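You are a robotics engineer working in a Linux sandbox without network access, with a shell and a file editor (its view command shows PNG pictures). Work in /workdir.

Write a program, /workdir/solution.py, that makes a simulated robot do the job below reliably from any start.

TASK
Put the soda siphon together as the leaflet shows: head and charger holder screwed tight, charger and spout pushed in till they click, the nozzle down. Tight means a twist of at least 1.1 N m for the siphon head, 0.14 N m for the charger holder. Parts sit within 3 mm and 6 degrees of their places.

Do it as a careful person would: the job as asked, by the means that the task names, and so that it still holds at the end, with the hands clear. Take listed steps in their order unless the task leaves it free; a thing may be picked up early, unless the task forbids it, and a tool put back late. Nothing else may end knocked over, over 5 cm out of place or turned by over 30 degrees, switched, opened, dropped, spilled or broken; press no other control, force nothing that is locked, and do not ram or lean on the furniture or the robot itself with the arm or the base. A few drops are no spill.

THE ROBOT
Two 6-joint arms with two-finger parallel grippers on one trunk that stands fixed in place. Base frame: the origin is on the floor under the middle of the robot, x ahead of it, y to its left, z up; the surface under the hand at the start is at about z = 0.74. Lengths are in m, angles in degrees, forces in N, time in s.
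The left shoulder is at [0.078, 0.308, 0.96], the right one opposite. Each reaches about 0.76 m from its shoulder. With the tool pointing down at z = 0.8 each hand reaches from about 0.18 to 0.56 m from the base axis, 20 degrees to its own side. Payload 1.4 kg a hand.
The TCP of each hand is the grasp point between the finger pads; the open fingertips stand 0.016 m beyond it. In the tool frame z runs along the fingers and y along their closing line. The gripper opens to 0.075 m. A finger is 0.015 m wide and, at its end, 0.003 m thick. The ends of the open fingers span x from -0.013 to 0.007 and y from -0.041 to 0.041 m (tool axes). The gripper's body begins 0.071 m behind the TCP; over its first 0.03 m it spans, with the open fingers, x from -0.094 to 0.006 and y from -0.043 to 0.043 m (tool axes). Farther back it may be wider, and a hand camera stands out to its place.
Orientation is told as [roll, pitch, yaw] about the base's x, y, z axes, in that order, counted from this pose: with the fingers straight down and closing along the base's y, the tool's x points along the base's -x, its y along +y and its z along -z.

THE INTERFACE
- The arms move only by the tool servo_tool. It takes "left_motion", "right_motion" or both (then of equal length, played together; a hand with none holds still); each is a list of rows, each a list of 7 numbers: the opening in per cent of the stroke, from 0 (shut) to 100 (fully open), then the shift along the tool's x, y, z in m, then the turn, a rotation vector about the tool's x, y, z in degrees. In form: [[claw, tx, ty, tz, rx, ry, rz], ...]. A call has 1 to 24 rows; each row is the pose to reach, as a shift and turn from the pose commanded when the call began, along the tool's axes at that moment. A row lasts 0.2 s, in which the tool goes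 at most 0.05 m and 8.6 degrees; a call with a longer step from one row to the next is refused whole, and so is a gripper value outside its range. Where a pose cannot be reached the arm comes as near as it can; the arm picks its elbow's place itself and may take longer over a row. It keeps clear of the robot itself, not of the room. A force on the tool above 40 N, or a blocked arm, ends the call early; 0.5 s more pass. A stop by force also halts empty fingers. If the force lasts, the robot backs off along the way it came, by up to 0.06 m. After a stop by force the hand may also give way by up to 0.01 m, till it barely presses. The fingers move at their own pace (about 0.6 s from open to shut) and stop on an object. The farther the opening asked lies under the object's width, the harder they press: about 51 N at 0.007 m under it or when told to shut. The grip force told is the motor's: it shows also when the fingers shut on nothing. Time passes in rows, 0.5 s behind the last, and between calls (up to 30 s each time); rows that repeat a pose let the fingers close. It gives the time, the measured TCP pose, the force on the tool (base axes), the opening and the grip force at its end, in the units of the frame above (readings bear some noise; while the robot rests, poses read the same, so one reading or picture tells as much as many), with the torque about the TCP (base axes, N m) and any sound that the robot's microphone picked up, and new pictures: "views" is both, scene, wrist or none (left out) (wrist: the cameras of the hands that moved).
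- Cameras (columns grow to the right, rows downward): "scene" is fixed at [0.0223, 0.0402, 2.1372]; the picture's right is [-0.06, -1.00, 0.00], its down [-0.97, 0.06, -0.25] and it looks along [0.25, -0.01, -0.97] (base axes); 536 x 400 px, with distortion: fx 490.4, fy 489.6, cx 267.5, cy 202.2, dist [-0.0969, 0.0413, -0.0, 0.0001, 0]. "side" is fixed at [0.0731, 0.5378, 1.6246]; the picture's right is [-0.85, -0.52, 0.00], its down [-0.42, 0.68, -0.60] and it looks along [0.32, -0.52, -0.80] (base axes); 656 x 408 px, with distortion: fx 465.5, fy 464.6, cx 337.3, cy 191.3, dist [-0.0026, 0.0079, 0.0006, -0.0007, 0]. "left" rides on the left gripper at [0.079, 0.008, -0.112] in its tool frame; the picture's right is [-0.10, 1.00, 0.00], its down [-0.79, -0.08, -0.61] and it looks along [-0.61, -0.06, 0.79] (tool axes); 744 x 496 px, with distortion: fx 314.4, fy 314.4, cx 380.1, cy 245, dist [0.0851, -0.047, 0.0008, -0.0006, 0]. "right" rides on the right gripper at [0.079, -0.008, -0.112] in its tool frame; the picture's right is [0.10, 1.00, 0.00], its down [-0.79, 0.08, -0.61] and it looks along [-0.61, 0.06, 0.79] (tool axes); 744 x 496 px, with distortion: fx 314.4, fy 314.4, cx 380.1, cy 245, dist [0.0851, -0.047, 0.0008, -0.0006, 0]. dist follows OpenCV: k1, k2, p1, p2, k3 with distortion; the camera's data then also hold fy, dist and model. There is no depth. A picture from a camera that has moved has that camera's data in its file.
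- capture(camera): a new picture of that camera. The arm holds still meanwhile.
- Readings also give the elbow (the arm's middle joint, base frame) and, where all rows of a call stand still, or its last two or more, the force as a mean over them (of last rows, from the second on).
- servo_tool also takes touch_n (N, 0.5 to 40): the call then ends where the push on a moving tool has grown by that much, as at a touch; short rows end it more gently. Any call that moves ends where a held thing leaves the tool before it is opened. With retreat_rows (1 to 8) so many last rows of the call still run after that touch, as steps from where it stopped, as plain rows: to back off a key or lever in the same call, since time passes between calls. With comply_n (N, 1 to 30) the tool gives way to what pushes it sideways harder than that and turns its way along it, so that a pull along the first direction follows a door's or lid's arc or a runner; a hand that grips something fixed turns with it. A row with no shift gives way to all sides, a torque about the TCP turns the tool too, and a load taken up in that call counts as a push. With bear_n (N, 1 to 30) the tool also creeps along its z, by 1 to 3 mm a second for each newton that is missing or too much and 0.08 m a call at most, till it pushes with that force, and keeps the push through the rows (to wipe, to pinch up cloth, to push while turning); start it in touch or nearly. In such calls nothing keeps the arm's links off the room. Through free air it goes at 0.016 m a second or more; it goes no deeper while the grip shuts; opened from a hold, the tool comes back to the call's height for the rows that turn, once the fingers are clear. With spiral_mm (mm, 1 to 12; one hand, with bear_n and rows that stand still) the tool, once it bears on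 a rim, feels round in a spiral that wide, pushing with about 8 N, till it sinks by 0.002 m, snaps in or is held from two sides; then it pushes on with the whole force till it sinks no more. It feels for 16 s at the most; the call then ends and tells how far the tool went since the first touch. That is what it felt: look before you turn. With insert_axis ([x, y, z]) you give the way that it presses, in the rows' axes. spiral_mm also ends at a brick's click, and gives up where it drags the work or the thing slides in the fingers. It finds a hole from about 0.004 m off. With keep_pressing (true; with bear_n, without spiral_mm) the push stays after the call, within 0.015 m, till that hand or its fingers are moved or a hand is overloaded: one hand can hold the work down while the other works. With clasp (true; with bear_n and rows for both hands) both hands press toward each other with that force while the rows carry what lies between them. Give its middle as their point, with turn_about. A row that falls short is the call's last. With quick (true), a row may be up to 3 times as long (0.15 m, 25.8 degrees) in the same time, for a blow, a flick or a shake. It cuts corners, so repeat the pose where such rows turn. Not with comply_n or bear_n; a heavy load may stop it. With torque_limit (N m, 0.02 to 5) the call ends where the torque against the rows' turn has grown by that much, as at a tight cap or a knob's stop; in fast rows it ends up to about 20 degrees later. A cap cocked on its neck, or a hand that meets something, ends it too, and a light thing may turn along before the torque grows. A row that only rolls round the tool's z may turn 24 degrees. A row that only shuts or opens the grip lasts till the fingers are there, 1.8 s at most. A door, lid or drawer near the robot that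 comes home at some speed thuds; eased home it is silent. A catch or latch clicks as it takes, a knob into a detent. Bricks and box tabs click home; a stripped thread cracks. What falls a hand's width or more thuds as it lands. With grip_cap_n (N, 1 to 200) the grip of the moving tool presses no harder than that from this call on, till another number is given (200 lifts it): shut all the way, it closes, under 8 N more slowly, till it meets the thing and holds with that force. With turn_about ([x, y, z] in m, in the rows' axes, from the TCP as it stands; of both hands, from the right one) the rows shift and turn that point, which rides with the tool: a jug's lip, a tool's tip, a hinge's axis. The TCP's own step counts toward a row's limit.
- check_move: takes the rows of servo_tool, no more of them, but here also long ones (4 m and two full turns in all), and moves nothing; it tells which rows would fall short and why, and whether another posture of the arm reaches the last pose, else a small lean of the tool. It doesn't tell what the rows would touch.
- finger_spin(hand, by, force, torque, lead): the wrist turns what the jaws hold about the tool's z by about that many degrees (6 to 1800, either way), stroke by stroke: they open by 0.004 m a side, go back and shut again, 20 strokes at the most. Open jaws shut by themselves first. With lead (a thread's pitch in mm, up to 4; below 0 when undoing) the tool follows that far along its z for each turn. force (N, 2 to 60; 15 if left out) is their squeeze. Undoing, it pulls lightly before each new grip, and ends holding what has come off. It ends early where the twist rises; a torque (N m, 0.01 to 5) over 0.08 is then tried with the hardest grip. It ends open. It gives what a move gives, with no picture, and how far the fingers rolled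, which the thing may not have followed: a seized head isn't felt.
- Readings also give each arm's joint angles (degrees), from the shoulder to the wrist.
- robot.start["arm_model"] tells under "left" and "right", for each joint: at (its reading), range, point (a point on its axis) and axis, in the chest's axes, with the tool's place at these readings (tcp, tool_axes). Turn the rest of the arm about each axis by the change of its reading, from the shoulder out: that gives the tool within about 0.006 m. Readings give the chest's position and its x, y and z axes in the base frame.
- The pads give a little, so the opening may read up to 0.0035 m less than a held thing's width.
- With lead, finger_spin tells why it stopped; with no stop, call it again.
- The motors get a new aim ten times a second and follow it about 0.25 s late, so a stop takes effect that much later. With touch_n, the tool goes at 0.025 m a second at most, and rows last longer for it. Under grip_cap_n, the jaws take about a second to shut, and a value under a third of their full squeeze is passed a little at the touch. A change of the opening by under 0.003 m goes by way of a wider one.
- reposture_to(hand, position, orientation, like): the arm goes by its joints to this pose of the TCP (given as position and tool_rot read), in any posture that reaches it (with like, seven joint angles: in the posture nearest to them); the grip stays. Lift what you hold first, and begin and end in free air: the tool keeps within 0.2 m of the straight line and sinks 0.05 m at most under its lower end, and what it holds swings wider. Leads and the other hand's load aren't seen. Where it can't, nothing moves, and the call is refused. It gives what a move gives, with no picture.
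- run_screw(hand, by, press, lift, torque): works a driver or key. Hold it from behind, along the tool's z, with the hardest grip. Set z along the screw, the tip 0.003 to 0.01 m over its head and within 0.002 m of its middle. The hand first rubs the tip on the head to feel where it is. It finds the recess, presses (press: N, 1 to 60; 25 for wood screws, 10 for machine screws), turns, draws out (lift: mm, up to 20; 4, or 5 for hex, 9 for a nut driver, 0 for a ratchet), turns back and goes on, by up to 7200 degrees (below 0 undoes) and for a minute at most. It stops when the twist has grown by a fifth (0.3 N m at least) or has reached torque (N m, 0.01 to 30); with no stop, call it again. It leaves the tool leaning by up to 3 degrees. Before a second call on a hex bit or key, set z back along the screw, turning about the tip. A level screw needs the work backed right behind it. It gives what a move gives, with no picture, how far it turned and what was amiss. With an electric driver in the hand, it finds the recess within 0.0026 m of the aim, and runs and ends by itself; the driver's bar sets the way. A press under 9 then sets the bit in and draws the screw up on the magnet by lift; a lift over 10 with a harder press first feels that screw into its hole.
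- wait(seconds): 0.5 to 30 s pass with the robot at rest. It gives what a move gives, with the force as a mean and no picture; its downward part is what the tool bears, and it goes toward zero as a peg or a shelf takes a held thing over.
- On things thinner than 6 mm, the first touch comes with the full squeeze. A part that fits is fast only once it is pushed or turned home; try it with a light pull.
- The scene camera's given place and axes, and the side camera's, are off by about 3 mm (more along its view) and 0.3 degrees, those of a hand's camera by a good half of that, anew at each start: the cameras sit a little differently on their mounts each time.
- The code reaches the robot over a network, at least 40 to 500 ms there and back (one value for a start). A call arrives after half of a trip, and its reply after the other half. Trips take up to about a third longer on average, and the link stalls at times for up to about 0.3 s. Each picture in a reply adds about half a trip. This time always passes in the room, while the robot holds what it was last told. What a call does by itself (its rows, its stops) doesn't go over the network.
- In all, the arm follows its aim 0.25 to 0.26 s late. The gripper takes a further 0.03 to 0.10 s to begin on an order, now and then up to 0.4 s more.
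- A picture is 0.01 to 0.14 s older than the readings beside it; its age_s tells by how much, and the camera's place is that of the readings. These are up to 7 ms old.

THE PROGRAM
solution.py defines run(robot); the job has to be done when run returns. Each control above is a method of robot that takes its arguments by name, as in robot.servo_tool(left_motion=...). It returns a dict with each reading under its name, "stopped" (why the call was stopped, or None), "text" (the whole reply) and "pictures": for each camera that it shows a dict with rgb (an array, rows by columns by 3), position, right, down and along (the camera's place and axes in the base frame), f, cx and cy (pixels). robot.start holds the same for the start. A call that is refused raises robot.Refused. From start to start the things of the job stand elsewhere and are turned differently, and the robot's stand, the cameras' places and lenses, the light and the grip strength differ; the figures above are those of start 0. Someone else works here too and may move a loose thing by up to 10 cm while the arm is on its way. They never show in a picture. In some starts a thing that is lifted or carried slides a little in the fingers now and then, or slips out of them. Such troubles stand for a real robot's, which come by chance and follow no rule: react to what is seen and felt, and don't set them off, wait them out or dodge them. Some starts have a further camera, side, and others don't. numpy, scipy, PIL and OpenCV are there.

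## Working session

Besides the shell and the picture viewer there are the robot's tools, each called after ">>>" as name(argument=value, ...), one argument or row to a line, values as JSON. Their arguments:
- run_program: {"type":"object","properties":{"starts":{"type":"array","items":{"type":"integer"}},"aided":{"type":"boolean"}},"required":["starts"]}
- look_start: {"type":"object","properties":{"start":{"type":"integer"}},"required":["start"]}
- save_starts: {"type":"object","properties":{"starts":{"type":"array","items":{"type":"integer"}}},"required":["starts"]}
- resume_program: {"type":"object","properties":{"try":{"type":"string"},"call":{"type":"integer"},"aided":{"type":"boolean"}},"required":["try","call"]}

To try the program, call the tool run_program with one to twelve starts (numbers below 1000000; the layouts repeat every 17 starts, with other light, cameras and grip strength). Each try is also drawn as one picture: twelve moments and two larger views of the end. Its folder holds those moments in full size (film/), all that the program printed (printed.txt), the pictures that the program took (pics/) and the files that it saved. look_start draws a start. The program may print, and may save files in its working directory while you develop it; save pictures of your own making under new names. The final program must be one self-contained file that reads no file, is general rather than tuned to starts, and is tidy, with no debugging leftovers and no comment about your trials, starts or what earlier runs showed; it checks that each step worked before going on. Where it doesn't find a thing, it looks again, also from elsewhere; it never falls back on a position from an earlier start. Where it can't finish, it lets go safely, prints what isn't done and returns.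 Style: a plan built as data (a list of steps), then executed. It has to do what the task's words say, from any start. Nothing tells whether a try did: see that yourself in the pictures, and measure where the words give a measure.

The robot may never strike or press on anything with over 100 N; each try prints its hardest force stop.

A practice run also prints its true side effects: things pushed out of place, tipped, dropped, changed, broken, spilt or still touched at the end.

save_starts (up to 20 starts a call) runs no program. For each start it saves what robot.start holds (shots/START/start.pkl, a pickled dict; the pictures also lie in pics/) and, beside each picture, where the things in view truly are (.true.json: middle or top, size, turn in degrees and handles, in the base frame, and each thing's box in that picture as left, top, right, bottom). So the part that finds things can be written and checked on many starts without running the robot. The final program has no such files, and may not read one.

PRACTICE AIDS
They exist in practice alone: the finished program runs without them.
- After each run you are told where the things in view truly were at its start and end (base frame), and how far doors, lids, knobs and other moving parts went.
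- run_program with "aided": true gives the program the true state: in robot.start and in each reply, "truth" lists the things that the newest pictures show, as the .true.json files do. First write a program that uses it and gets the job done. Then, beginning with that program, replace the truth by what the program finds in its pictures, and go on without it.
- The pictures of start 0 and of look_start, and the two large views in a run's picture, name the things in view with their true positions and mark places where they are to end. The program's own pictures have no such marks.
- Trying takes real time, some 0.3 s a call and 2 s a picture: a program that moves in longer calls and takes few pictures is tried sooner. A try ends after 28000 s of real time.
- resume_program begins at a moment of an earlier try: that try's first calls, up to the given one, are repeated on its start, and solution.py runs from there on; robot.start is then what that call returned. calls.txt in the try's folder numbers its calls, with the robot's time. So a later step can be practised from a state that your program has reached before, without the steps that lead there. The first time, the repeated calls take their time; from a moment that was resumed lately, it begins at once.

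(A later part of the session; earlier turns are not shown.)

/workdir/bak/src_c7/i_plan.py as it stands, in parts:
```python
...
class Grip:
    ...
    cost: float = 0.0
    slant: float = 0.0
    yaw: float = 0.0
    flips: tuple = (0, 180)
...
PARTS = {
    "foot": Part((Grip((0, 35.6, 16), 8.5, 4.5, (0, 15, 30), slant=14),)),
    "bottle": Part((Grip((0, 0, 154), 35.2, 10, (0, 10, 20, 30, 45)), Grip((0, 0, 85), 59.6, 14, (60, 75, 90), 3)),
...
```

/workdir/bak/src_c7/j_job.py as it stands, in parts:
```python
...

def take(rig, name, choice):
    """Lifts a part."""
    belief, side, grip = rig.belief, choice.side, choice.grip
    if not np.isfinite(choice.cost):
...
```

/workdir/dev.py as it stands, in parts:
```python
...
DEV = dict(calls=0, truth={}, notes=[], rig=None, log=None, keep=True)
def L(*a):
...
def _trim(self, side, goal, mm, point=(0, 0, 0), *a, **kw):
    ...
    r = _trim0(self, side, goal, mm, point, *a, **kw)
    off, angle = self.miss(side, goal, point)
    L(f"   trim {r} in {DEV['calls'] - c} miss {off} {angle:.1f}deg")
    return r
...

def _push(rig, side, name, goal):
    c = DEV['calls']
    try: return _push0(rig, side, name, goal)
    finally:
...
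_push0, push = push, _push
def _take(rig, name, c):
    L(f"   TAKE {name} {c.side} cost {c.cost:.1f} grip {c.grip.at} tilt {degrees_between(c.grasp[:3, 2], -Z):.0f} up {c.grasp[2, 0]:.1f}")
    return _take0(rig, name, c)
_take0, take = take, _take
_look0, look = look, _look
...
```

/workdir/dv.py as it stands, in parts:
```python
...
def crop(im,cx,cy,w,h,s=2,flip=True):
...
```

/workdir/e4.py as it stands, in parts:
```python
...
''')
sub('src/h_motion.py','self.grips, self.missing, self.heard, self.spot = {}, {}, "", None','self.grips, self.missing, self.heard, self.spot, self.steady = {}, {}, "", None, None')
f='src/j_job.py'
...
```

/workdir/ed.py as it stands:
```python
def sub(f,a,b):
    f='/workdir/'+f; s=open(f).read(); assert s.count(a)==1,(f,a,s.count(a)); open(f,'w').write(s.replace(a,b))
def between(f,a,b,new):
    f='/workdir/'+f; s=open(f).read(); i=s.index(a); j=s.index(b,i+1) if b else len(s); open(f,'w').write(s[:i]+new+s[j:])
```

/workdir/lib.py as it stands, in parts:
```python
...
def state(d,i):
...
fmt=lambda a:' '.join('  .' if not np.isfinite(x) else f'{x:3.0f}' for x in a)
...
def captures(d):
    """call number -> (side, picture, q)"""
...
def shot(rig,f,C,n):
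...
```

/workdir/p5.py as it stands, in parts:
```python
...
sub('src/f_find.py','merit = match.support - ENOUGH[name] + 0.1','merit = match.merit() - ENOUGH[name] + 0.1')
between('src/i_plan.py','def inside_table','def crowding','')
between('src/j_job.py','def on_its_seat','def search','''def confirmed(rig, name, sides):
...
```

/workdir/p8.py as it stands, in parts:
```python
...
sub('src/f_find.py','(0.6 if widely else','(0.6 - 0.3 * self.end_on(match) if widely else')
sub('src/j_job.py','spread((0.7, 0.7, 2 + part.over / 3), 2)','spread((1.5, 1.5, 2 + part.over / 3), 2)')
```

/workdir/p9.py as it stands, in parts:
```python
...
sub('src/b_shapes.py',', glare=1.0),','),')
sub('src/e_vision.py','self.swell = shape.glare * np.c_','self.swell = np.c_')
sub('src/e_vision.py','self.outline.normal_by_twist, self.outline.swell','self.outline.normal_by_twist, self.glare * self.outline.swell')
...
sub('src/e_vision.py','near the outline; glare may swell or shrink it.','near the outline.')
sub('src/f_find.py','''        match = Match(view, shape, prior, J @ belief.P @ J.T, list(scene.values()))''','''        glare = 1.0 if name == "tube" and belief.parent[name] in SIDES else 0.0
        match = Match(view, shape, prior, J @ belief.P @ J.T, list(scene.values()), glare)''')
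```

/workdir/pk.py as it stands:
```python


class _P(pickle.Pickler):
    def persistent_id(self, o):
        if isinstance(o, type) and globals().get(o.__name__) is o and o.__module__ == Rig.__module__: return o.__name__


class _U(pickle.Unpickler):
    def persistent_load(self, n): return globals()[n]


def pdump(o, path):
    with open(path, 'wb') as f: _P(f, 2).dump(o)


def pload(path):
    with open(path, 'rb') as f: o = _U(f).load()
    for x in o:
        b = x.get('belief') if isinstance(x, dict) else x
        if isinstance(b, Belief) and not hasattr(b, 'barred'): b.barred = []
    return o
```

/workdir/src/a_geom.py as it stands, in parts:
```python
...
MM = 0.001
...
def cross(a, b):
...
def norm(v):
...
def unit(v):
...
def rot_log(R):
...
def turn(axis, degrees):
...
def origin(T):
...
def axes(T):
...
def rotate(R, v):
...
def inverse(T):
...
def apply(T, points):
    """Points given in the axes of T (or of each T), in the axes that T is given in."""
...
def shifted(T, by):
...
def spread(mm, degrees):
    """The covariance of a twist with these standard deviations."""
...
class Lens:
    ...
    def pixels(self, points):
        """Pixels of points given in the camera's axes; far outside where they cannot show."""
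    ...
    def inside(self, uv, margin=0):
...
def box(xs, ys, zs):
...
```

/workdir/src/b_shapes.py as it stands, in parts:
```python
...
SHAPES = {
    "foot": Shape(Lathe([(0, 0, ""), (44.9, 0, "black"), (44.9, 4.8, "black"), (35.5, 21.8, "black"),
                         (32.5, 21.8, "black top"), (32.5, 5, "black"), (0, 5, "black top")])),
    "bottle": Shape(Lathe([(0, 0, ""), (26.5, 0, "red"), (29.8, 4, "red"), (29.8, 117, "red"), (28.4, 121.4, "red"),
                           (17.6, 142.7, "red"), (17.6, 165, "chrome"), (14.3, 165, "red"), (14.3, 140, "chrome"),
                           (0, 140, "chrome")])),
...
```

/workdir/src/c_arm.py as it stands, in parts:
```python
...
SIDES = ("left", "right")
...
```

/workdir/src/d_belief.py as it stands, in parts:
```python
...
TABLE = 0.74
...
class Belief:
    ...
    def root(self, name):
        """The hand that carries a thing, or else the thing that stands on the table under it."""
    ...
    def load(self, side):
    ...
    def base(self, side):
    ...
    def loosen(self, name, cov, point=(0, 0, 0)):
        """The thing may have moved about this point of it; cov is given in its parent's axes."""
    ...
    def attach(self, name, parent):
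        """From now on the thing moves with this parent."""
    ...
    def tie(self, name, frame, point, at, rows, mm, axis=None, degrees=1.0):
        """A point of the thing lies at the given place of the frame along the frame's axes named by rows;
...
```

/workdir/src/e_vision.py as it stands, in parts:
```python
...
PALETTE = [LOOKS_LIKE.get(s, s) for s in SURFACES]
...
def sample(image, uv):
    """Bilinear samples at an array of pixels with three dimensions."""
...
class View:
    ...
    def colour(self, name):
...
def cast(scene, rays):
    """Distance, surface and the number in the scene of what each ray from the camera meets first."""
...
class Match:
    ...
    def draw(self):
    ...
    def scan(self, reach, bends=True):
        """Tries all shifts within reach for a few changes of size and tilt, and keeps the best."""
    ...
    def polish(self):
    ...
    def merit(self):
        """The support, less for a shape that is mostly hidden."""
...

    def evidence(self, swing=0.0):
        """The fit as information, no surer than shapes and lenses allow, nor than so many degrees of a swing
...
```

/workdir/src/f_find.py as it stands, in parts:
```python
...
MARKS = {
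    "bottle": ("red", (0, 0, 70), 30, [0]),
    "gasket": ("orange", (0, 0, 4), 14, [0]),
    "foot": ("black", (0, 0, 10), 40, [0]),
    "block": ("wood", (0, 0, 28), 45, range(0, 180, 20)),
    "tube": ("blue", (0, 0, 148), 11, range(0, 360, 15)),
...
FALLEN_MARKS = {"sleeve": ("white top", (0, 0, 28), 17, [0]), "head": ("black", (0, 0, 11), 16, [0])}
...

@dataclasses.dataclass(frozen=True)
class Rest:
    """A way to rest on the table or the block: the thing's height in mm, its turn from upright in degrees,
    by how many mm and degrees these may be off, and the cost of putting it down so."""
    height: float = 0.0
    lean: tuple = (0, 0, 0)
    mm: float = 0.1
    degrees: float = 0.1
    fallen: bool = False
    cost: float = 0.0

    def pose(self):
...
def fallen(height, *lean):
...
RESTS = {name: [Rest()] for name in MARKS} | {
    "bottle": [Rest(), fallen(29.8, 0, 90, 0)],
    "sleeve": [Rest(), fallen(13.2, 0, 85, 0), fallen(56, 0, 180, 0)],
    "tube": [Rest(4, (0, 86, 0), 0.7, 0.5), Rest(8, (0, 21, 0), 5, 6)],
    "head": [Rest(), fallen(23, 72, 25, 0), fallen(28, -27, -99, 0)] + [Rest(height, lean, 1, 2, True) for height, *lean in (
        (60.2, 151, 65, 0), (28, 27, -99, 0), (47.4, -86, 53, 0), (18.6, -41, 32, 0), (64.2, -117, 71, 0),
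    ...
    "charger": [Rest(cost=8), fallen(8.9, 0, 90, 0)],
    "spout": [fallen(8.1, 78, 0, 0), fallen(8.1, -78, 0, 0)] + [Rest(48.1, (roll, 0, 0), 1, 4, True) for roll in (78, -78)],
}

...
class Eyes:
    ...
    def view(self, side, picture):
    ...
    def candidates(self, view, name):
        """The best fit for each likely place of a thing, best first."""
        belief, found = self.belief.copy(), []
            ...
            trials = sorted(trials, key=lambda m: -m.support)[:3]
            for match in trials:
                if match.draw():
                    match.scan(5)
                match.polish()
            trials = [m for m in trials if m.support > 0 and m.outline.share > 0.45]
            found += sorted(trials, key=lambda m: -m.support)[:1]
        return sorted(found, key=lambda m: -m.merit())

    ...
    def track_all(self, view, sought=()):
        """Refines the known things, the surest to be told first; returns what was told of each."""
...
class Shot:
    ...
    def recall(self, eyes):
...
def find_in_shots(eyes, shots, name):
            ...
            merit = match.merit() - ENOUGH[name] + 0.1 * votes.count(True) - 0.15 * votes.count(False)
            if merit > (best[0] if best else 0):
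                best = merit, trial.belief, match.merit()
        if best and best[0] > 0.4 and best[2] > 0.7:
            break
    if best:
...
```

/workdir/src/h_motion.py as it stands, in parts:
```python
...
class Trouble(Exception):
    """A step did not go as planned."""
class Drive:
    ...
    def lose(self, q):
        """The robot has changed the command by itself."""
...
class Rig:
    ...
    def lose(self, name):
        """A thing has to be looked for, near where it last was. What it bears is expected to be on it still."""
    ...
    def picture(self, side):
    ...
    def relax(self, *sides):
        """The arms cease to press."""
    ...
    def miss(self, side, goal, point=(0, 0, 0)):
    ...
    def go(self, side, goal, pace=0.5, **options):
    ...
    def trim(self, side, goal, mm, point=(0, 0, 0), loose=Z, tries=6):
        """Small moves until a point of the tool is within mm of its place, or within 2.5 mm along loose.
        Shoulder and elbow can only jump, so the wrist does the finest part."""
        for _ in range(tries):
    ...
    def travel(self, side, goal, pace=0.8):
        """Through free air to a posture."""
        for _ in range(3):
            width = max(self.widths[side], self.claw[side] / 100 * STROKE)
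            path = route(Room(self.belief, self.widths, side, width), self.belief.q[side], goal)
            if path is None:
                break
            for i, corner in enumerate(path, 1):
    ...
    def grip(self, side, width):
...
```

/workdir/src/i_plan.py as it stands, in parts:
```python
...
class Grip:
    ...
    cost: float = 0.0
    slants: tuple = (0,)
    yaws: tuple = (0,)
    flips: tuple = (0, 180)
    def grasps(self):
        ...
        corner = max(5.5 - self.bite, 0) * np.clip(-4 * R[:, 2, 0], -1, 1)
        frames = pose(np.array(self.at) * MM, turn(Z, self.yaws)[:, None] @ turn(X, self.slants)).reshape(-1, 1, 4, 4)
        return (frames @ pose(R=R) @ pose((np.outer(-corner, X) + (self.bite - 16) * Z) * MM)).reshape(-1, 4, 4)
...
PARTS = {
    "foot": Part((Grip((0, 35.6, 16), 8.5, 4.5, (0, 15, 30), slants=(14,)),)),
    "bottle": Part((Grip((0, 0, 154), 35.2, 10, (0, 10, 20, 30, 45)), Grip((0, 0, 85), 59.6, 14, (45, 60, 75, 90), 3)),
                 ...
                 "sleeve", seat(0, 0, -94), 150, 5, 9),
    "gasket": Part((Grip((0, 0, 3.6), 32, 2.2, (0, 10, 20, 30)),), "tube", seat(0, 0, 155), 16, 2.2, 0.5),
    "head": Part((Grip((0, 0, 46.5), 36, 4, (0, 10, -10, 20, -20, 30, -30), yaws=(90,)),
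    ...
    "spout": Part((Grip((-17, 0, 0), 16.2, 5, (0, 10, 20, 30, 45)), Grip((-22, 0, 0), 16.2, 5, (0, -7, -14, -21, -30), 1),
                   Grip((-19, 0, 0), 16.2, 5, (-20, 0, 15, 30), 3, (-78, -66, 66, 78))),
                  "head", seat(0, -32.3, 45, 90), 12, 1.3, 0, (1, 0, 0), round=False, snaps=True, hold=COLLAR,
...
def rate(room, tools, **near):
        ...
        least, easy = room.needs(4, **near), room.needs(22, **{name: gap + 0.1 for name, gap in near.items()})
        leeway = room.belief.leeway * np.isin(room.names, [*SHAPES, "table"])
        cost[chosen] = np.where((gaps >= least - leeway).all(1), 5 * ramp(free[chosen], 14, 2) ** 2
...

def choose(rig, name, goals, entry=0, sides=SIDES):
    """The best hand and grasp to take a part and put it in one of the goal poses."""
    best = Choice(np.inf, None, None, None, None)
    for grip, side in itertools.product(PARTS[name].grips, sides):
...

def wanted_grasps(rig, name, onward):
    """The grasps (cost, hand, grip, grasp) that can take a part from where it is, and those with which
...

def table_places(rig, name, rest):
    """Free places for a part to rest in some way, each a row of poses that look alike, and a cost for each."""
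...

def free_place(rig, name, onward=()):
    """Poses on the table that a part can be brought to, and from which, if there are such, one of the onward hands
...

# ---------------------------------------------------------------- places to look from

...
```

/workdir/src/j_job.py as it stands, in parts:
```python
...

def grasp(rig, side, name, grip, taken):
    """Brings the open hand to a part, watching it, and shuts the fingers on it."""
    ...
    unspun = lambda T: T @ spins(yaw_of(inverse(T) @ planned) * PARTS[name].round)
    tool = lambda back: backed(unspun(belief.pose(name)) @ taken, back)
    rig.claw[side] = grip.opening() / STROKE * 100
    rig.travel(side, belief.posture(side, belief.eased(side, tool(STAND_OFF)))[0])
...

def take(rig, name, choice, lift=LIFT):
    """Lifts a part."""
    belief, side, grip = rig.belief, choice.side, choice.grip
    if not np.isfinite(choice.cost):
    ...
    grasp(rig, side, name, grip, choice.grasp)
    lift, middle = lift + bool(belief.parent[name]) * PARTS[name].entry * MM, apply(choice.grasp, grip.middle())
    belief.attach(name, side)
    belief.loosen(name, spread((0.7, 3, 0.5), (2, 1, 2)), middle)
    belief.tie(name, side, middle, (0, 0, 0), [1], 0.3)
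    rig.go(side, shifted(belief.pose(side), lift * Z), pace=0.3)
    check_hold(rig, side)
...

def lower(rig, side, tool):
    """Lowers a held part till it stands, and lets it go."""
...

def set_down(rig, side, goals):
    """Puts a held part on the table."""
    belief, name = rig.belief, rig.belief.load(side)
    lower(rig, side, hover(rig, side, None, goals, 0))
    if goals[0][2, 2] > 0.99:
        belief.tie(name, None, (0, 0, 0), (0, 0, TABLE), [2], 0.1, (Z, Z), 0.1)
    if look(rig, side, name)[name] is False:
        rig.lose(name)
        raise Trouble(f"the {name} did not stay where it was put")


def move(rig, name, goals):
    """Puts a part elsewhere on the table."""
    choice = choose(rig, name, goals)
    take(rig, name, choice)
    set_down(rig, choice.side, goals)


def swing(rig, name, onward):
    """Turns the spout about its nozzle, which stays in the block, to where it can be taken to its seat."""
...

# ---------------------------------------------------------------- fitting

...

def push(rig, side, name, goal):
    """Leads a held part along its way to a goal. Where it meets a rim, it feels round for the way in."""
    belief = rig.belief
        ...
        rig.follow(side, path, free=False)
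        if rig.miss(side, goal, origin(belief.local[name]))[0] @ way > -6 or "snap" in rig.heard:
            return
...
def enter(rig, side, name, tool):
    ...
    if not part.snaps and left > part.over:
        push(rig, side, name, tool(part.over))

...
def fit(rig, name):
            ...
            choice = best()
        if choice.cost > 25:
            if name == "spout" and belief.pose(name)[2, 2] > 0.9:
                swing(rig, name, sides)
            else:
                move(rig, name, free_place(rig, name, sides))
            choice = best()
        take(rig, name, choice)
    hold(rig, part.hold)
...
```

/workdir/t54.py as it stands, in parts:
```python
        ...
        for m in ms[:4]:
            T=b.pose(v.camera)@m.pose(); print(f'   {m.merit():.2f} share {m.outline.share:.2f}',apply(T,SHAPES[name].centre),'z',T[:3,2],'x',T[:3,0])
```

View /workdir/v.png

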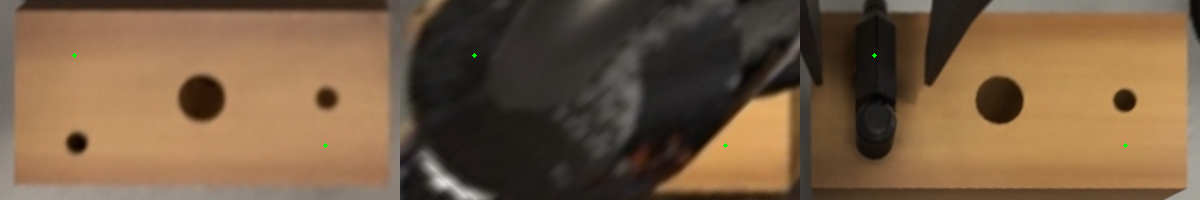

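```bash
cd /workdir; PYTHONPATH=. python3 - <<'E'
from ed import *
P='src/i_plan.py'; J='src/j_job.py'; F='src/f_find.py'; V='src/e_vision.py'; M='src/h_motion.py'
sub(P,'''                   Grip((-19, 0, 0), 16.2, 5, (-20, 0, 15, 30), 3, (-78, -66, 66, 78))),''','''                   Grip((-15.5, 0, 0), 55, 3, tuple(range(-180, 180, 12)), 3, yaws=(90,))),''')
sub(P,'''    slants: tuple = (0,)
''','''    slant: float = 0.0
''')
sub(P,'turn(Z, self.yaws)[:, None] @ turn(X, self.slants)).reshape(-1, 1, 4, 4)','turn(Z, self.yaws) @ turn(X, self.slant))[:, None]')
sub(P,'slants=(14,)','slant=14')
sub(P,'''"gasket": Part((Grip((0, 0, 3.6), 32, 2.2, (0, 10, 20, 30)),), "tube",''','''"gasket": Part((Grip((0, 0, 3.6), 32, 2.2, (0, 10, 20, 30)), Grip((0, 0, 3.6), 32, 3, (45, 60), 3)),
                   "tube",''')
sub(P,'np.isin(room.names, [*SHAPES, "table"])','np.isin(room.names, list(SHAPES))')
between(P,'@dataclasses.dataclass\nclass Choice','def choose(','''@dataclasses.dataclass
class Choice:
    cost: float
    side: str = None
    grip: Grip = None
    grasp: np.ndarray = None
    spin: np.ndarray = None


''')
sub(P,'Choice(np.inf, None, None, None, None)','Choice(np.inf)')
between(P,'def wanted_grasps(','def table_places(','''def ranked(name, sides, costs):
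    """The possible grasps of a part, the best first; costs(side, grip) rates those of a grip."""
    choices = [Choice(cost, side, grip, grasp) for side in sides for grip in PARTS[name].grips
               for cost, grasp in zip(costs(side, grip), grip.grasps()) if cost < np.inf]
    return sorted(choices, key=lambda choice: choice.cost)


def rate_at(rig, side, name, grip, tools):
    """Costs of taking a part that would rest somewhere else, with tool poses from above."""
    cost, steep = np.full(tools.shape[:-2], np.inf), tools[..., 2, 2] < -0.25
    if steep.any():
        near = {"table": 0.3} | PARTS[name].near
        cost[steep] = rate_grasps(rig, side, grip, tools[steep], LIFT, [name], **near) + leaning(tools[steep])
    return cost


def rate_places(rig, name, places, cost, choices):
    """Adds to the cost of each row of poses of a part that of the best of the grasps there."""
    added = np.full(len(places), np.inf)
    for choice in choices:
        chosen = (cost < np.inf) & (added > choice.cost + 3)
        if chosen.any():
            own = rate_at(rig, choice.side, name, choice.grip, places[chosen] @ choice.grasp).min(1)
            added[chosen] = np.minimum(added[chosen], choice.cost + own)
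    return cost + added


''')
between(P,'def free_place(','# ---------------------------------------------------------------- places to look from','''def resting_places(rig, name):
    """Groups of places for a part with their costs. The spout also stands in the block's middle hole;
    a held part may at worst be left to tip over from how it is held."""
    belief, filling = rig.belief, SHAPES[name].filling
    rests = [rest for rest in RESTS[name] if rest.mm < 1]
    if belief.parent[name] in SIDES:
        R = axes(belief.pose(name))
        rests.append(Rest((filling[:, 3] - filling[:, :3] @ R[2]).max() / MM + 2, np.degrees(rot_log(R)), cost=60))
    groups = [table_places(rig, name, rest) for rest in rests]
    if name == "spout":
        groups.append((belief.pose("block") @ SPINS[:, None] @ seat(35.7, 0, 47.5), np.zeros(len(SPINS))))
    return groups


def free_place(rig, name, onward=()):
    """Poses that a part can be put down in, and from which, with the fewest changes of grasp, one of the onward hands
    can bring it to its seat."""
    belief, part, hand = rig.belief, PARTS[name], rig.belief.root(name)
    groups = resting_places(rig, name)
    taking = [Choice(0, hand, rig.grips[hand], inverse(belief.local[name]))] if hand in SIDES else ranked(
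        name, [side for side in SIDES if side not in rig.grips], lambda side, grip: rate_picks(rig, side, name, grip)[0])
    reached = [rate_places(rig, name, places, cost, taking) for places, cost in groups]
    wanted = ranked(name, onward, lambda side, grip: grip.cost + rate_placings(
        rig, side, name, grip, grip.grasps(), belief.pose(part.base) @ part.seats(), part.entry).min(1))
    for _ in range(3 * bool(wanted and taking)):
        costs = [rate_places(rig, name, places, cost, wanted) for (places, _), cost in zip(groups, reached)]
        if any(np.isfinite(cost).any() for cost in costs):
            reached = costs
            break
        costs = [rate_places(rig, name, places, cost, wanted) for places, cost in groups]
        stops = np.concatenate([places[i] for (places, _), cost in zip(groups, costs)
                                for i in np.argsort(cost)[:12] if cost[i] < 60] or [np.zeros((0, 4, 4))])
        wanted = ranked(name, SIDES, lambda side, grip: grip.cost + rate_at(
            rig, side, name, grip, stops @ grip.grasps()[:, None]).min(1, initial=np.inf))
    (places, _), cost = min(zip(groups, reached), key=lambda pair: pair[1].min(initial=np.inf))
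    if not np.isfinite(cost).any():
        raise Trouble(f"no hand can put the {name} in another place")
    return places[cost.argmin()]


''')
between(J,'def swing(','# ---------------------------------------------------------------- fitting','')
sub(J,'''        if choice.cost > 25:
            if name == "spout" and belief.pose(name)[2, 2] > 0.9:
                swing(rig, name, sides)
            else:
                move(rig, name, free_place(rig, name, sides))
            choice = best()
''','''        for _ in range(3):
            if choice.cost > 25 + 5 * belief.leeway / MM:
                move(rig, name, free_place(rig, name, sides))
                choice = best()
''')
between(J,'def lower(','def move(','''def set_down(rig, side, goals):
    """Lowers a held part till it stands, and lets it go."""
    belief, name = rig.belief, rig.belief.load(side)
    tool = hover(rig, side, None, goals, 0)
    rig.trim(side, tool(22), 1.5, origin(belief.local[name]), tries=2)
    rig.go(side, tool(4), pace=0.3)
    rig.go(side, tool(-1), pace=0.15, free=False)
    belief.attach(name, None)
    let_go(rig, side, (rig.grips[side].width + 12) * MM)
    belief.loosen(name, spread(2, 3))
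    if goals[0][2, 2] > 0.99:
        belief.tie(name, None, (0, 0, 0), origin(goals[0]), [2], 0.1, (Z, Z), 0.1)
    if look(rig, side, name)[name] is False:
        rig.lose(name)
        raise Trouble(f"the {name} did not stay where it was put")


''')
sub(J,'def take(rig, name, choice, lift=LIFT):\n    """Lifts a part."""\n    belief, side, grip = rig.belief, choice.side, choice.grip','def take(rig, name, choice):\n    """Lifts a part, or draws it off its base."""\n    belief, part, side, grip = rig.belief, PARTS[name], choice.side, choice.grip')
sub(J,'''    lift, middle = lift + bool(belief.parent[name]) * PARTS[name].entry * MM, apply(choice.grasp, grip.middle())
''','''    out = -rotate(axes(belief.pose(name)), part.way) * (part.entry * MM + HOVER) if belief.parent[name] else LIFT * Z
    middle = apply(choice.grasp, grip.middle())
''')
sub(J,'shifted(belief.pose(side), lift * Z), pace=0.3)','shifted(belief.pose(side), out), pace=0.3)')
sub(J,'''    tool = lambda back: backed(unspun(belief.pose(name)) @ taken, back)
''','''    tool = lambda back: backed(over_table(unspun(belief.pose(name)) @ taken, grip.opening()), back)
''')
sub(J,'''def grasp(rig''','''def over_table(tool, width):
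    """The tool's pose, raised where the fingertips would touch the table."""
    tips = np.array(box((-6, 5.5), (-width / 2 / MM - 2.3, width / 2 / MM + 2.3), (16,))) * MM
    return shifted(tool, max(TABLE + 0.5 * MM - apply(tool, tips)[:, 2].min(), 0) * Z)


def grasp(rig''')
sub(J,'def push(rig, side, name, goal):\n    """Leads a held part along its way to a goal. Where','def push(rig, side, name, goal, slack=6):\n    """Leads a held part along its way to within some mm of a goal. Where')
sub(J,'@ way > -6 or','@ way > -slack or')
sub(J,'push(rig, side, name, tool(part.over))','push(rig, side, name, tool(part.over), 6 + np.clip(1.5 * part.over, 0, 6))')
sub(M,'''            off, angle = self.miss(side, goal, point)
            across''','''            if norm(np.array(self.reply[side + "_force"])) > 16:
                self.relax(side)
                break
            off, angle = self.miss(side, goal, point)
            across''')
sub(M,'''        Shoulder and elbow can only jump, so the wrist does the finest part."""''','''        Shoulder and elbow can only jump, so the wrist does the finest part. It ends where the hand meets something."""''')
sub(F,'''    "spout": [fallen(8.1, 78, 0, 0), fallen(8.1, -78, 0, 0)] + [Rest(48.1, (roll, 0, 0), 1, 4, True) for roll in (78, -78)],
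''','''    "gasket": [Rest(), Rest(16, (0, 90, 0), 1, 2, True)],
    "spout": [fallen(8.1, 78, 0, 0), fallen(8.1, -78, 0, 0)] + [Rest(height, (roll, 0, 0), 1, 3, True) for height, roll in (
        (7, 120), (7, -120), (7, 180), (47, 0), (48, 78), (48, -78), (47, 180))],
''')
sub(V,'''    def evidence(self''','''    def overlap(self, colour):
        """How well a colour's patch in the picture and that colour on the shape coincide."""
        T, grid = self.pose(), np.linspace(-1.2, 1.2, 90) * self.shape.radius
        middle = apply(T, self.shape.centre)
        across = unit(cross(middle, Y))
        rays = unit(middle + grid[:, None, None] * across + grid[:, None] * cross(unit(middle), across)).reshape(-1, 3)
        uv = self.view.lens.pixels(rays)
        _, surface, number = cast([(self.shape, T), *self.others], rays)
        drawn, seen = np.array(PALETTE)[surface] == colour, sample(self.view.colour(colour), uv[None])[0]
        told = self.view.lens.inside(uv) & ((number == 0) | ~drawn)
        return np.minimum(drawn, seen) @ told / (np.maximum(drawn, seen) @ told + 1)

    def evidence(self''')
sub(F,'''            trials = [m for m in trials if m.support > 0 and m.outline.share > 0.45]
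            found += sorted(trials, key=lambda m: -m.support)[:1]
        return sorted(found, key=lambda m: -m.merit())''','''            found += [m for m in trials if m.support > 0 and m.outline.share > 0.45]
        for match in found:
            match.bonus = 2 * match.overlap(MARKS[name][0]) if self.mishaps and name not in FALLEN_MARKS else 0
        return sorted(found, key=lambda m: -m.merit() - m.bonus)''')
sub(F,'''"""The best fit for each likely place of a thing, best first."""''','''"""Fits at the likely places of a thing, best first. Which way round a fallen thing lies shows best in its colour."""''')
sub(F,'''            if merit > (best[0] if best else 0):
                best = merit, trial.belief, match.merit()
        if best and best[0] > 0.4 and best[2] > 0.7:
            break''','''            if merit > 0 and (not best or merit + match.bonus > best[0]):
                best = merit + match.bonus, trial.belief, merit > 0.4 and match.merit() > 0.7
        if best and best[2]:
            break''')
sub('dev.py','''    L(f"   TAKE {name} {c.side}''','''    if c.grip: L(f"   TAKE {name} {c.side}''')
sub('dev.py','''def _push(rig, side, name, goal):
    c = DEV['calls']
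    try: return _push0(rig, side, name, goal)''','''def _push(rig, side, name, goal, *a):
    c = DEV['calls']
    try: return _push0(rig, side, name, goal, *a)''')
E
sed -i "s/print(f'   {m.merit():.2f} share/print(f'   {m.merit():.2f}+{m.bonus:.2f} share/; s/ms\[:4\]/ms[:3]/" t54.py; python3 t54.py 033_start56 2_60 bottle 60 70; python3 t54.py 033_start66 9_426 spout 426 439; cat t17.py
```

```text
63 left true [0.417, 0.147, 0.77] 78.0 90 2s
   0.64+1.79 share 0.92 [0.406 0.149 0.768] z [-0.981  0.194 -0.011] x [ 0.011 -0.003 -1.   ]
   0.52+1.76 share 0.82 [0.443 0.141 0.765] z [ 0.98  -0.195 -0.036] x [-0.036  0.004 -0.999]
   0.49+1.73 share 0.83 [0.441 0.142 0.766] z [ 0.981 -0.194 -0.025] x [-0.024  0.006 -1.   ]
65 left true [0.417, 0.147, 0.77] 78.0 90 2s
   0.50+1.78 share 1.00 [0.446 0.14  0.768] z [ 0.981 -0.194 -0.009] x [-0.009  0.    -1.   ]
   0.36+1.67 share 1.00 [0.433 0.143 0.766] z [ 0.981 -0.192 -0.024] x [-0.024  0.006 -1.   ]
   0.39+1.63 share 0.87 [0.397 0.15  0.767] z [-0.981  0.193 -0.022] x [ 0.021 -0.004 -1.   ]
67 left true [0.417, 0.147, 0.77] 78.0 90 2s
   0.45+1.82 share 0.95 [0.439 0.141 0.767] z [ 0.981 -0.195 -0.019] x [-0.019  0.002 -1.   ]
   0.43+1.65 share 0.84 [0.397 0.15  0.767] z [-0.982  0.186 -0.022] x [ 0.022 -0.004 -1.   ]
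   0.40+1.35 share 0.98 [0.418 0.146 0.767] z [ 0.981 -0.192 -0.022] x [-0.021  0.006 -1.   ]
69 left true [0.417, 0.147, 0.77] 78.0 90 3s
   0.57+1.80 share 0.52 [0.447 0.14  0.768] z [ 0.982 -0.191 -0.012] x [-0.012  0.001 -1.   ]
   0.49+1.76 share 0.55 [0.435 0.143 0.768] z [ 0.981 -0.191 -0.013] x [-0.013  0.003 -1.   ]
   0.04+0.71 share 1.00 [0.423 0.141 0.823] z [ 0.    -0.002  1.   ] x [ 1.  0. -0.]
429 left true [0.428, -0.166, 0.757] -28.0 90 6s
   0.28+1.08 share 0.60 [ 0.336 -0.545  0.752] z [-0.584 -0.647 -0.491] x [-0.742  0.67  -0.001]
   0.27+0.96 share 0.47 [ 0.335 -0.469  0.796] z [ 0.007 -0.008 -1.   ] x [ 0.639 -0.769  0.01 ]
   0.26+0.94 share 0.47 [ 0.331 -0.475  0.786] z [0.755 0.622 0.206] x [ 0.636 -0.772  0.001]
435 right true [0.428, -0.166, 0.757] -28.0 90 6s
   0.77+1.73 share 1.00 [ 0.414 -0.172  0.756] z [-0.012 -0.016 -1.   ] x [-0.478 -0.878  0.02 ]
   0.77+1.73 share 1.00 [ 0.414 -0.172  0.756] z [-0.013 -0.016 -1.   ] x [-0.478 -0.878  0.02 ]
   0.77+1.73 share 1.00 [ 0.414 -0.172  0.756] z [-0.013 -0.015 -1.   ] x [-0.478 -0.878  0.02 ]
437 right true [0.428, -0.166, 0.757] -28.0 90 6s
   0.23+1.17 share 0.62 [ 0.266 -0.08   0.746] z [ 0.697 -0.686  0.208] x [-0.702 -0.712  0.   ]
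   0.28+0.97 share 0.78 [ 0.27  -0.059  0.752] z [ 0.797  0.338 -0.5  ] x [-0.396  0.918 -0.009]
   0.21+1.04 share 0.59 [ 0.264 -0.084  0.752] z [ 0.775 -0.384 -0.502] x [-0.443 -0.897  0.002]
439 right true [0.428, -0.166, 0.757] -28.0 90 6s
   0.75+1.49 share 1.00 [ 0.415 -0.172  0.756] z [-0.026 -0.007 -1.   ] x [-0.5   -0.866  0.019]
   0.75+1.49 share 1.00 [ 0.415 -0.172  0.756] z [-0.027 -0.007 -1.   ] x [-0.499 -0.866  0.019]
   0.75+1.49 share 1.00 [ 0.415 -0.172  0.756] z [-0.024 -0.006 -1.   ] x [-0.499 -0.866  0.017]
# offline dry run of the planner on true layouts
from t7 import *
LEAF={0:(.59,-.07),5:(.56,-.06),9:(.58,-.09)}
def fake(s):
    rig=true_belief(s); rig.grips={}; b=rig.belief
    if 'leaflet' not in b.local: b.put('leaflet',pose((*LEAF[s],TABLE)),spread(0,0))
    return rig
def putat(b,n,T): b.put(n,T,spread(1,1))
def dohold(rig,grip):
    b=rig.belief; rig.grips.pop(HELPER,None); b.moved(HELPER,b.posture(HELPER,PARKED[HELPER])[0]); rig.widths[HELPER]=.075
    if grip is None: return ''
    c,g=choose_hold(rig,grip); T=b.pose('bottle')@g
    if np.isfinite(c): rig.grips[HELPER]=grip; b.moved(HELPER,b.posture(HELPER,T)[0]); rig.widths[HELPER]=grip.width*MM; rig.steady=b.q[HELPER]
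    return f"H{c:.1f}@{np.degrees(np.arctan2(T[1,2],T[0,2])):.0f}/{degrees_between(T[:3,2],-Z):.0f} "
def strokes(rig,n):
    b=rig.belief; out=[]; L0=b.local[n]
    for y in range(0,180,30) if n=='head' else [0]:
        b.local[n]=L0@seat(0,0,-4,y)
        try: out.append(int(choose_stroke(rig,n,THREADS[n].grip,360)[1]))
        except Trouble: out.append(0)
    b.local[n]=L0@seat(0,0,-THREADS[n].travel); return f'S{out} '
def dry(s):
    rig=fake(s); b=rig.belief; t0=time.time()
    rig.spot,away=choose_spot(b); line=f'{s:2d} spot {rig.spot[0]*100:.0f},{rig.spot[1]*100:.0f} '
    def mv(n,goals):
        c=choose(rig,n,goals); putat(b,n,goals[0]); return f"mv {n[:4]} {(c.side or "-")[0]}{c.cost:.1f}>{goals[0][0,3]*100:.0f},{goals[0][1,3]*100:.0f} "
    for n in away: line+=mv(n,free_place(rig,n))
    if norm(rig.spot-origin(b.pose('foot')))>.008: line+=mv('foot',pose(rig.spot)@SPINS)
    line+='| '
    for n in list(PARTS)[1:]:
        p=PARTS[n]; sides=(WORKER,) if p.hold else SIDES
        if n not in b.local: line+=f'{n[:4]} ? '; b.put(n,p.seat,spread(1,1),p.base); continue
        if n=='spout':
            dohold(rig,None); al=(b.pose('bottle')@choose_hold(rig,COLLAR,without=['head'])[1])[:3,2]; y0=np.degrees(np.arctan2(al[0],-al[1])); y=np.clip(y0,-55,-25)
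            b.local['head']=b.local['head']@seat(0,0,0,y-yaw_of(b.pose('head'))); line+=f'yaw {y0:.0f} '+dohold(rig,COLLAR)
        dohold(rig,p.hold); g=b.pose(p.base)@p.seats(); c=choose(rig,n,g,p.entry,sides)
        if c.cost>25:
            line+=f'({c.cost:.0f}) '
            dohold(rig,None); c=choose(rig,n,g,p.entry,sides)
        if c.cost>25:
            try:
                if n=='spout':
                    A=np.arange(-105,106,15); k=rate_places(rig,n,swung(b.pose(n),A)[:,None],wanted_grasps(rig,n,sides)); line+=f'swing {fmt(k)} '; line+=mv(n,swung(b.pose(n),A[[(k+abs(A)/45).argmin()]]))
                else: line+=mv(n,free_place(rig,n,sides))
                c=choose(rig,n,g,p.entry,sides)
            except Trouble as e: line+='NOPLACE '
        line+=f'{n[:4]} {(c.side or "-")[0]}{tilt(c):.0f}:{c.cost:.0f} '
        b.put(n,p.seat,spread(1,1),p.base)
        if n=='head': line+=dohold(rig,BODY)
        if n in THREADS: line+=strokes(rig,n)
    print(line,f'{time.time()-t0:.0f}s',flush=True)
if __name__=='__main__':
    for s in map(int,sys.argv[1:]): dry(s)
```

```bash
cd /workdir; cat > x9.py <<'E'
from lib import *
d='033_start56'; rig=state(d,'2_60'); ns,fs,C=captures(d); b=rig.belief; out=[]
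for n,f in zip(ns,fs):
    if n in (63,65,67):
        s=shot(rig,f,C,n); v=s.recall(rig.eyes); rig.eyes.track_all(v); ms=rig.eyes.candidates(v,'bottle')
        m=[m for m in ms if (b.pose(v.camera)@m.pose())[0,2]<-.9][0]
        im=cv2.resize(s.picture['rgb'][...,::-1],None,fx=3,fy=3); mask=cv2.resize((v.colour('red')*255).astype(np.uint8),None,fx=3,fy=3)
        for u in m.outline.uv: cv2.circle(im,tuple(np.round(3*u+1).astype(int).tolist()),1,(0,255,0),-1)
        c=(m.outline.uv.mean(0)*3).astype(int); crop=lambda a:cv2.getRectSubPix(a,(440,300),tuple(map(float,c)))
        out.append(np.vstack([crop(im),crop(cv2.cvtColor(mask,cv2.COLOR_GRAY2BGR))]))
cv2.imwrite('v.png',np.hstack(out))
E
python3 x9.py
```

```text
(no output)
```

View /workdir/v.png

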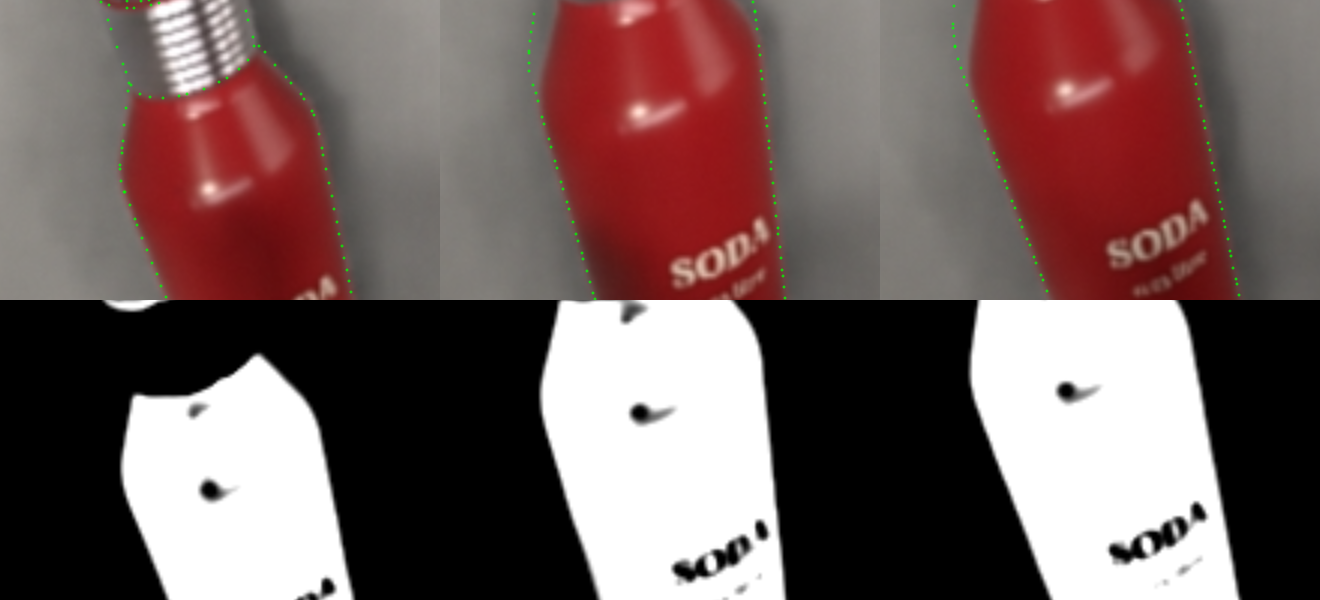

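```bash
cd /workdir; PYTHONPATH=. python3 - <<'E'
from ed import *
F='src/f_find.py'
sub(F,'''            for match in trials:
                if match.draw():
                    match.scan(5)
                match.polish()
''','''            for match, (pixels, bends) in itertools.product(trials, [(5, True), (reach, False)][:1 + self.mishaps]):
                if match.draw():
                    match.scan(pixels, bends)
                match.polish()
''')
sub('t17.py','''                if n=='spout':
                    A=np.arange(-105,106,15); k=rate_places(rig,n,swung(b.pose(n),A)[:,None],wanted_grasps(rig,n,sides)); line+=f'swing {fmt(k)} '; line+=mv(n,swung(b.pose(n),A[[(k+abs(A)/45).argmin()]]))
                else: line+=mv(n,free_place(rig,n,sides))
''','''                line+=mv(n,free_place(rig,n,sides))
''')
E
python3 t54.py 033_start56 2_60 bottle 60 70 | cut -c1-90; (python3 t17.py 0 1 2 3 4 5 6 7 8 > o1.txt 2>&1 & python3 t17.py 9 10 11 12 13 14 15 16 > o2.txt 2>&1; wait); cat o1.txt o2.txt | sed 's/S\[[^]]*\]//g; s/H[0-9.]*@[^ ]* //g' | cut -c1-230; cat t40.py | head -40
```

```text
63 left true [0.417, 0.147, 0.77] 78.0 90 2s
   0.63+1.79 share 0.92 [0.406 0.149 0.768] z [-0.981  0.194 -0.01 ] x [ 0.01  -0.003 -1. 
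   0.58+1.76 share 0.81 [0.447 0.141 0.768] z [ 0.982 -0.191 -0.009] x [-0.009 -0.    -1. 
   0.58+1.76 share 0.81 [0.447 0.141 0.768] z [ 0.981 -0.192 -0.009] x [-0.009  0.001 -1. 
65 left true [0.417, 0.147, 0.77] 78.0 90 2s
   0.62+1.87 share 0.97 [0.406 0.148 0.767] z [-0.981  0.193 -0.016] x [ 0.016 -0.004 -1. 
   0.60+1.86 share 0.99 [0.406 0.148 0.767] z [-0.981  0.193 -0.014] x [ 0.014 -0.003 -1. 
   0.50+1.78 share 1.00 [0.446 0.14  0.768] z [ 0.981 -0.194 -0.01 ] x [-0.01  0.   -1.  ]
67 left true [0.417, 0.147, 0.77] 78.0 90 2s
   0.68+1.89 share 0.89 [0.407 0.148 0.767] z [-0.982  0.187 -0.025] x [ 0.024 -0.004 -1. 
   0.47+1.83 share 0.93 [0.441 0.141 0.766] z [ 0.98  -0.198 -0.029] x [-0.029  0.004 -1. 
   0.38+1.65 share 0.96 [0.432 0.143 0.766] z [ 0.98  -0.198 -0.025] x [-0.025  0.003 -1. 
69 left true [0.417, 0.147, 0.77] 78.0 90 4s
   0.57+1.80 share 0.53 [0.447 0.14  0.768] z [ 0.982 -0.191 -0.013] x [-0.012  0.003 -1. 
   0.56+1.80 share 0.53 [0.447 0.14  0.768] z [ 0.982 -0.191 -0.013] x [-0.013  0.001 -1. 
   0.04+0.72 share 1.00 [0.421 0.139 0.822] z [0.    0.001 1.   ] x [ 1.  0. -0.]
 0 spot 31,-12 mv foot r0.9>31,-12 | bott l20:1 slee r20:1 tube l-60:3 gask l20:1 head r-10:2  yaw -36 spou r10:1 char r10:1 hold r20:2   3s
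 1 spot 28,-6 mv slee l0.0>30,9 mv foot l0.9>28,-6 | bott l-0:0 slee r-0:1 tube r30:1 gask l10:1 head r10:1  yaw -36 spou r10:1 char r-45:10 hold r20:2   6s
 2 spot 32,-4 mv bott l0.7>44,18 mv foot l0.9>32,-4 | bott l-0:0 slee r10:1 tube r-80:7 gask l10:1 head r20:1  yaw -30 spou r10:1 char r20:1 hold r30:2   4s
 3 spot 34,-10 mv foot l0.9>34,-10 | bott r-0:0 slee r-10:1 (inf) mv tube r2.3>44,-1 tube l-70:3 gask l20:1 head r10:1  yaw -33 spou r-0:2 char r20:1 hold r-45:3   6s
 4 spot 36,-2 | bott l10:1 slee l20:1 tube r-60:3 gask r10:1 head r20:1  yaw -26 spou r10:1 char r45:7 hold r30:3   3s
 5 spot 32,-3 mv head r0.0>45,-9 mv foot l0.9>32,-3 | bott l20:1 slee r10:1 tube l-70:10 gask r-0:1 head r10:1  yaw -30 spou r10:1 char r-20:3 hold r30:2   11s
 6 spot 34,-1 mv foot l0.9>34,-1 | bott l-0:0 slee r10:1 tube r80:4 gask l10:1 head r20:1  yaw -27 spou r10:1 char r20:1 hold r30:2   3s
 7 spot 28,-7 mv tube l0.1>32,12 mv foot l0.9>28,-7 | bott l-0:1 slee r-0:1 tube l80:3 gask r-10:1 head r-10:5  yaw -36 spou r10:1 char r10:1 hold r30:3   4s
 8 spot 32,-3 mv foot r0.9>32,-3 | bott l10:1 slee r10:1 tube r80:3 gask r10:1 head r10:1  yaw -30 spou r10:1 char r20:1 hold r30:2   3s
 9 spot 35,-9 | bott l20:1 slee r10:1 tube l95:25 gask r-0:0 head r10:1  yaw -31 spou r10:1 char r20:1 hold r30:2   3s
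10 spot 35,-0 mv foot l0.9>35,-0 | bott l-10:1 slee l20:1 tube r-70:4 gask l10:1 head r20:1  yaw -24 spou r10:1 char r20:1 hold r30:2   3s
11 spot 24,-9 mv foot l0.9>24,-9 | bott l-0:0 slee r-0:0 tube r-60:4 gask l-10:1 head r10:1  yaw -42 (inf) mv spou r3.1>25,-30 spou r10:1 char r10:1 hold r20:2   4s
12 spot 35,-0 mv foot l0.9>35,-0 | bott l-0:0 slee l20:1 tube r-60:8 gask l-20:1 head r20:1  yaw -24 spou r10:1 char r30:4 hold r30:2   3s
13 spot 31,-5 mv foot l0.9>31,-5 | bott l-0:0 slee r10:1 tube r-60:3 gask r-0:0 head r10:1  yaw -33 spou r10:1 char r-20:3 hold r-30:7   3s
14 spot 33,-5 mv slee l0.0>34,15 mv foot l0.9>33,-5 | bott l10:1 slee l20:1 tube r-70:3 gask l20:1 head r10:1  yaw -30 spou r10:1 char r20:1 hold r30:2   5s
15 spot 34,-2 mv tube l1.4>30,17 mv foot l0.9>34,-2 | bott l-0:0 slee r10:1 tube l80:3 gask r-20:1 head r10:1  yaw -27 spou r10:1 char r20:1 hold r30:5   4s
16 spot 29,-5 mv gask r0.1>39,3 mv foot l0.9>29,-5 | bott r-0:0 slee r10:1 tube r-60:3 gask r-0:0 head r10:1  yaw -36 spou r10:1 char r-20:1 hold r30:2   4s
# fallen parts at random places: can the planner bring them home?
from t17 import *
rng=np.random.default_rng(int(sys.argv[1]))
def trial(s,n,rest):
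    rig=fake(s); b=rig.belief; rig.spot,away=choose_spot(b); putat(b,'foot',pose(rig.spot))
    for m in list(PARTS)[1:list(PARTS).index(n)]:
        b.put(m,PARTS[m].seat,spread(1,1),PARTS[m].base)
    p=PARTS[n]; sides=(WORKER,) if p.hold else SIDES
    if p.hold:
        al=(b.pose('bottle')@choose_hold(rig,COLLAR,without=['head'])[1])[:3,2]; y=np.clip(np.degrees(np.arctan2(al[0],-al[1])),-55,-25)
        b.local['head']=b.local['head']@seat(0,0,-8.6,y-yaw_of(b.pose('head'))); dohold(rig,COLLAR)
    while True:
        T=pose((rng.uniform(.22,.5),rng.uniform(-.36,.25),TABLE),turn(Z,rng.uniform(0,360)))@rest.pose()
        if crowding(b,n,T,set(b.things())-{n})>.02: break
    putat(b,n,T); g=b.pose(p.base)@p.seats(); t0=time.time(); line=f'{n} {rest.lean} {T[0,3]*100:.0f},{T[1,3]*100:.0f} '
    for k in range(3):
        c=choose(rig,n,g,p.entry,sides); line+=f'{c.cost:.0f} '
        if c.cost<25: break
        if HELPER in rig.grips: dohold(rig,None); continue
        try: goals=free_place(rig,n,sides)
        except Trouble: line+='NOPLACE '; break
        c=choose(rig,n,goals); line+=f'mv {c.side}{c.cost:.0f} up{goals[0][2,2]:.0f} '; putat(b,n,goals[0])
    print(line,f'{time.time()-t0:.0f}s',flush=True)
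for n in sys.argv[2:]:
    for rest in RESTS[n]:
        if rest.fallen:
            for k in range(5): trial(int(rng.choice([0,5,9,13,8])),n,rest)
```

```bash
cd /workdir; PYTHONPATH=. python3 - <<'E'
from ed import *
between('t40.py','    putat(b,n,T); g=','for n in sys.argv[2:]','''    putat(b,n,T); g=b.pose(p.base)@p.seats(); t0=time.time(); line=''; dohold(rig,None)
    for k in range(4):
        c=choose(rig,n,g,p.entry,sides)
        if c.cost<25: line+=f'ok{c.cost:.0f}'; break
        try: goals=free_place(rig,n,sides)
        except Trouble: line+=f'NOPLACE@{b.pose(n)[0,3]*100:.0f},{b.pose(n)[1,3]*100:.0f}'; break
        c=choose(rig,n,goals); line+=f'{(c.side or "-")[0]}{c.cost:.0f}^{goals[0][2,2]:.1f}>'; putat(b,n,goals[0])
    return line+f'/{time.time()-t0:.0f}s'
''')
between('t40.py','        if rest.fallen:',None,'''        if rest.fallen and rest.height<(40 if n=='spout' else 99):
            print(n,rest.lean,' '.join(trial(int(rng.choice([0,5,9,13,8,11,3])),n,rest) for k in range(4 if n=='head' else 7)),flush=True)
''')
E
(timeout 560 python3 t40.py 1 spout gasket bottle charger holder sleeve > o1.txt 2>&1 & timeout 560 python3 t40.py 1 head > o2.txt 2>&1; wait); cat o1.txt o2.txt | cut -c1-260
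```

```text
spout (78, 0, 0) l10^0.2>r7^1.0>ok1/4s NOPLACE@26,-11/1s r8^1.0>r0^1.0>ok1/5s l3^0.2>l6^1.0>ok1/4s r7^1.0>ok1/2s l4^0.2>r7^1.0>ok1/4s l3^0.2>r8^1.0>ok1/3s
spout (-78, 0, 0) r6^1.0>ok1/2s r8^1.0>ok1/2s r6^1.0>ok1/2s r6^1.0>ok1/2s l3^0.2>r6^1.0>ok1/4s r10^0.2>r6^1.0>ok1/5s l5^0.2>r6^1.0>ok1/4s
spout (120, 0, 0) r5^0.2>r7^1.0>ok1/4s l8^0.2>r6^1.0>ok1/4s r4^0.2>r7^1.0>ok1/3s l4^0.2>r6^1.0>ok1/3s NOPLACE@40,-10/5s l4^0.2>r6^1.0>ok1/4s l4^0.2>r6^1.0>ok1/4s
spout (-120, 0, 0) l4^0.2>r6^1.0>ok1/5s l10^0.2>r6^1.0>ok1/4s l4^0.2>r6^1.0>ok1/4s l13^0.2>r6^1.0>ok1/3s NOPLACE@28,-19/1s NOPLACE@44,10/5s r6^0.2>r6^1.0>ok1/4s
spout (180, 0, 0) NOPLACE@36,12/6s NOPLACE@44,-4/6s NOPLACE@33,23/5s NOPLACE@41,-4/1s NOPLACE@48,-24/5s NOPLACE@43,-14/1s NOPLACE@43,-9/5s
gasket (0, 90, 0) ok14/0s NOPLACE@29,16/1s ok6/0s NOPLACE@23,-9/1s ok7/0s ok9/0s ok17/0s
bottle (0, 90, 0) ok3/0s ok7/0s ok8/0s l7^1.0>ok0/3s ok6/0s ok22/0s ok6/0s
charger (0, 90, 0) l2^0.0>ok5/2s ok7/0s ok6/0s ok11/0s l2^0.0>ok5/2s ok5/0s NOPLACE@31,-14/1s
holder (0, 90, 0) ok5/0s ok7/0s ok19/0s ok8/0s ok16/0s l2^0.0>ok3/2s l2^0.0>ok3/1s
sleeve (0, 85, 0) ok7/0s r3^0.1>ok3/4s ok22/0s ok3/0s ok8/0s ok5/0s ok3/0s
sleeve (0, 180, 0) l8^0.1>ok3/3s r5^-1.0>l6^0.1>ok3/8s r9^0.1>ok3/2s l8^0.1>ok3/3s r7^0.1>ok3/3s r6^0.1>ok3/3s l6^0.1>ok3/3s
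head (72, 25, 0) ok15/0s ok14/0s ok14/0s ok16/0s
head (-27, -99, 0) l10^-0.2>ok13/14s ok15/0s ok13/0s ok14/0s
head [151, 65, 0] r12^0.2>ok14/16s r13^0.2>ok14/13s r13^0.2>ok14/12s l12^-0.2>ok15/15s
head [27, -99, 0] ok23/0s ok23/0s ok13/0s ok23/0s
head [-86, 53, 0] ok14/0s NOPLACE@46,3/30s ok14/0s ok13/0s
head [-41, 32, 0] ok15/0s ok15/0s ok15/0s ok15/0s
head [-117, 71, 0] ok14/0s NOPLACE@33,21/28s ok16/0s ok14/0s
head [9, 33, 0] ok2/0s ok2/0s ok2/0s ok7/0s
head [-9, 33, 0] ok2/0s ok1/0s ok2/0s ok2/0s
head [32, 32, 0] NOPLACE@27,5/11s ok2/0s ok2/0s ok2/0s
head [34, -129, 0] r11^-0.2>ok13/16s r11^-0.2>ok13/18s r12^-0.2>ok13/19s r11^-0.2>ok13/17s
```

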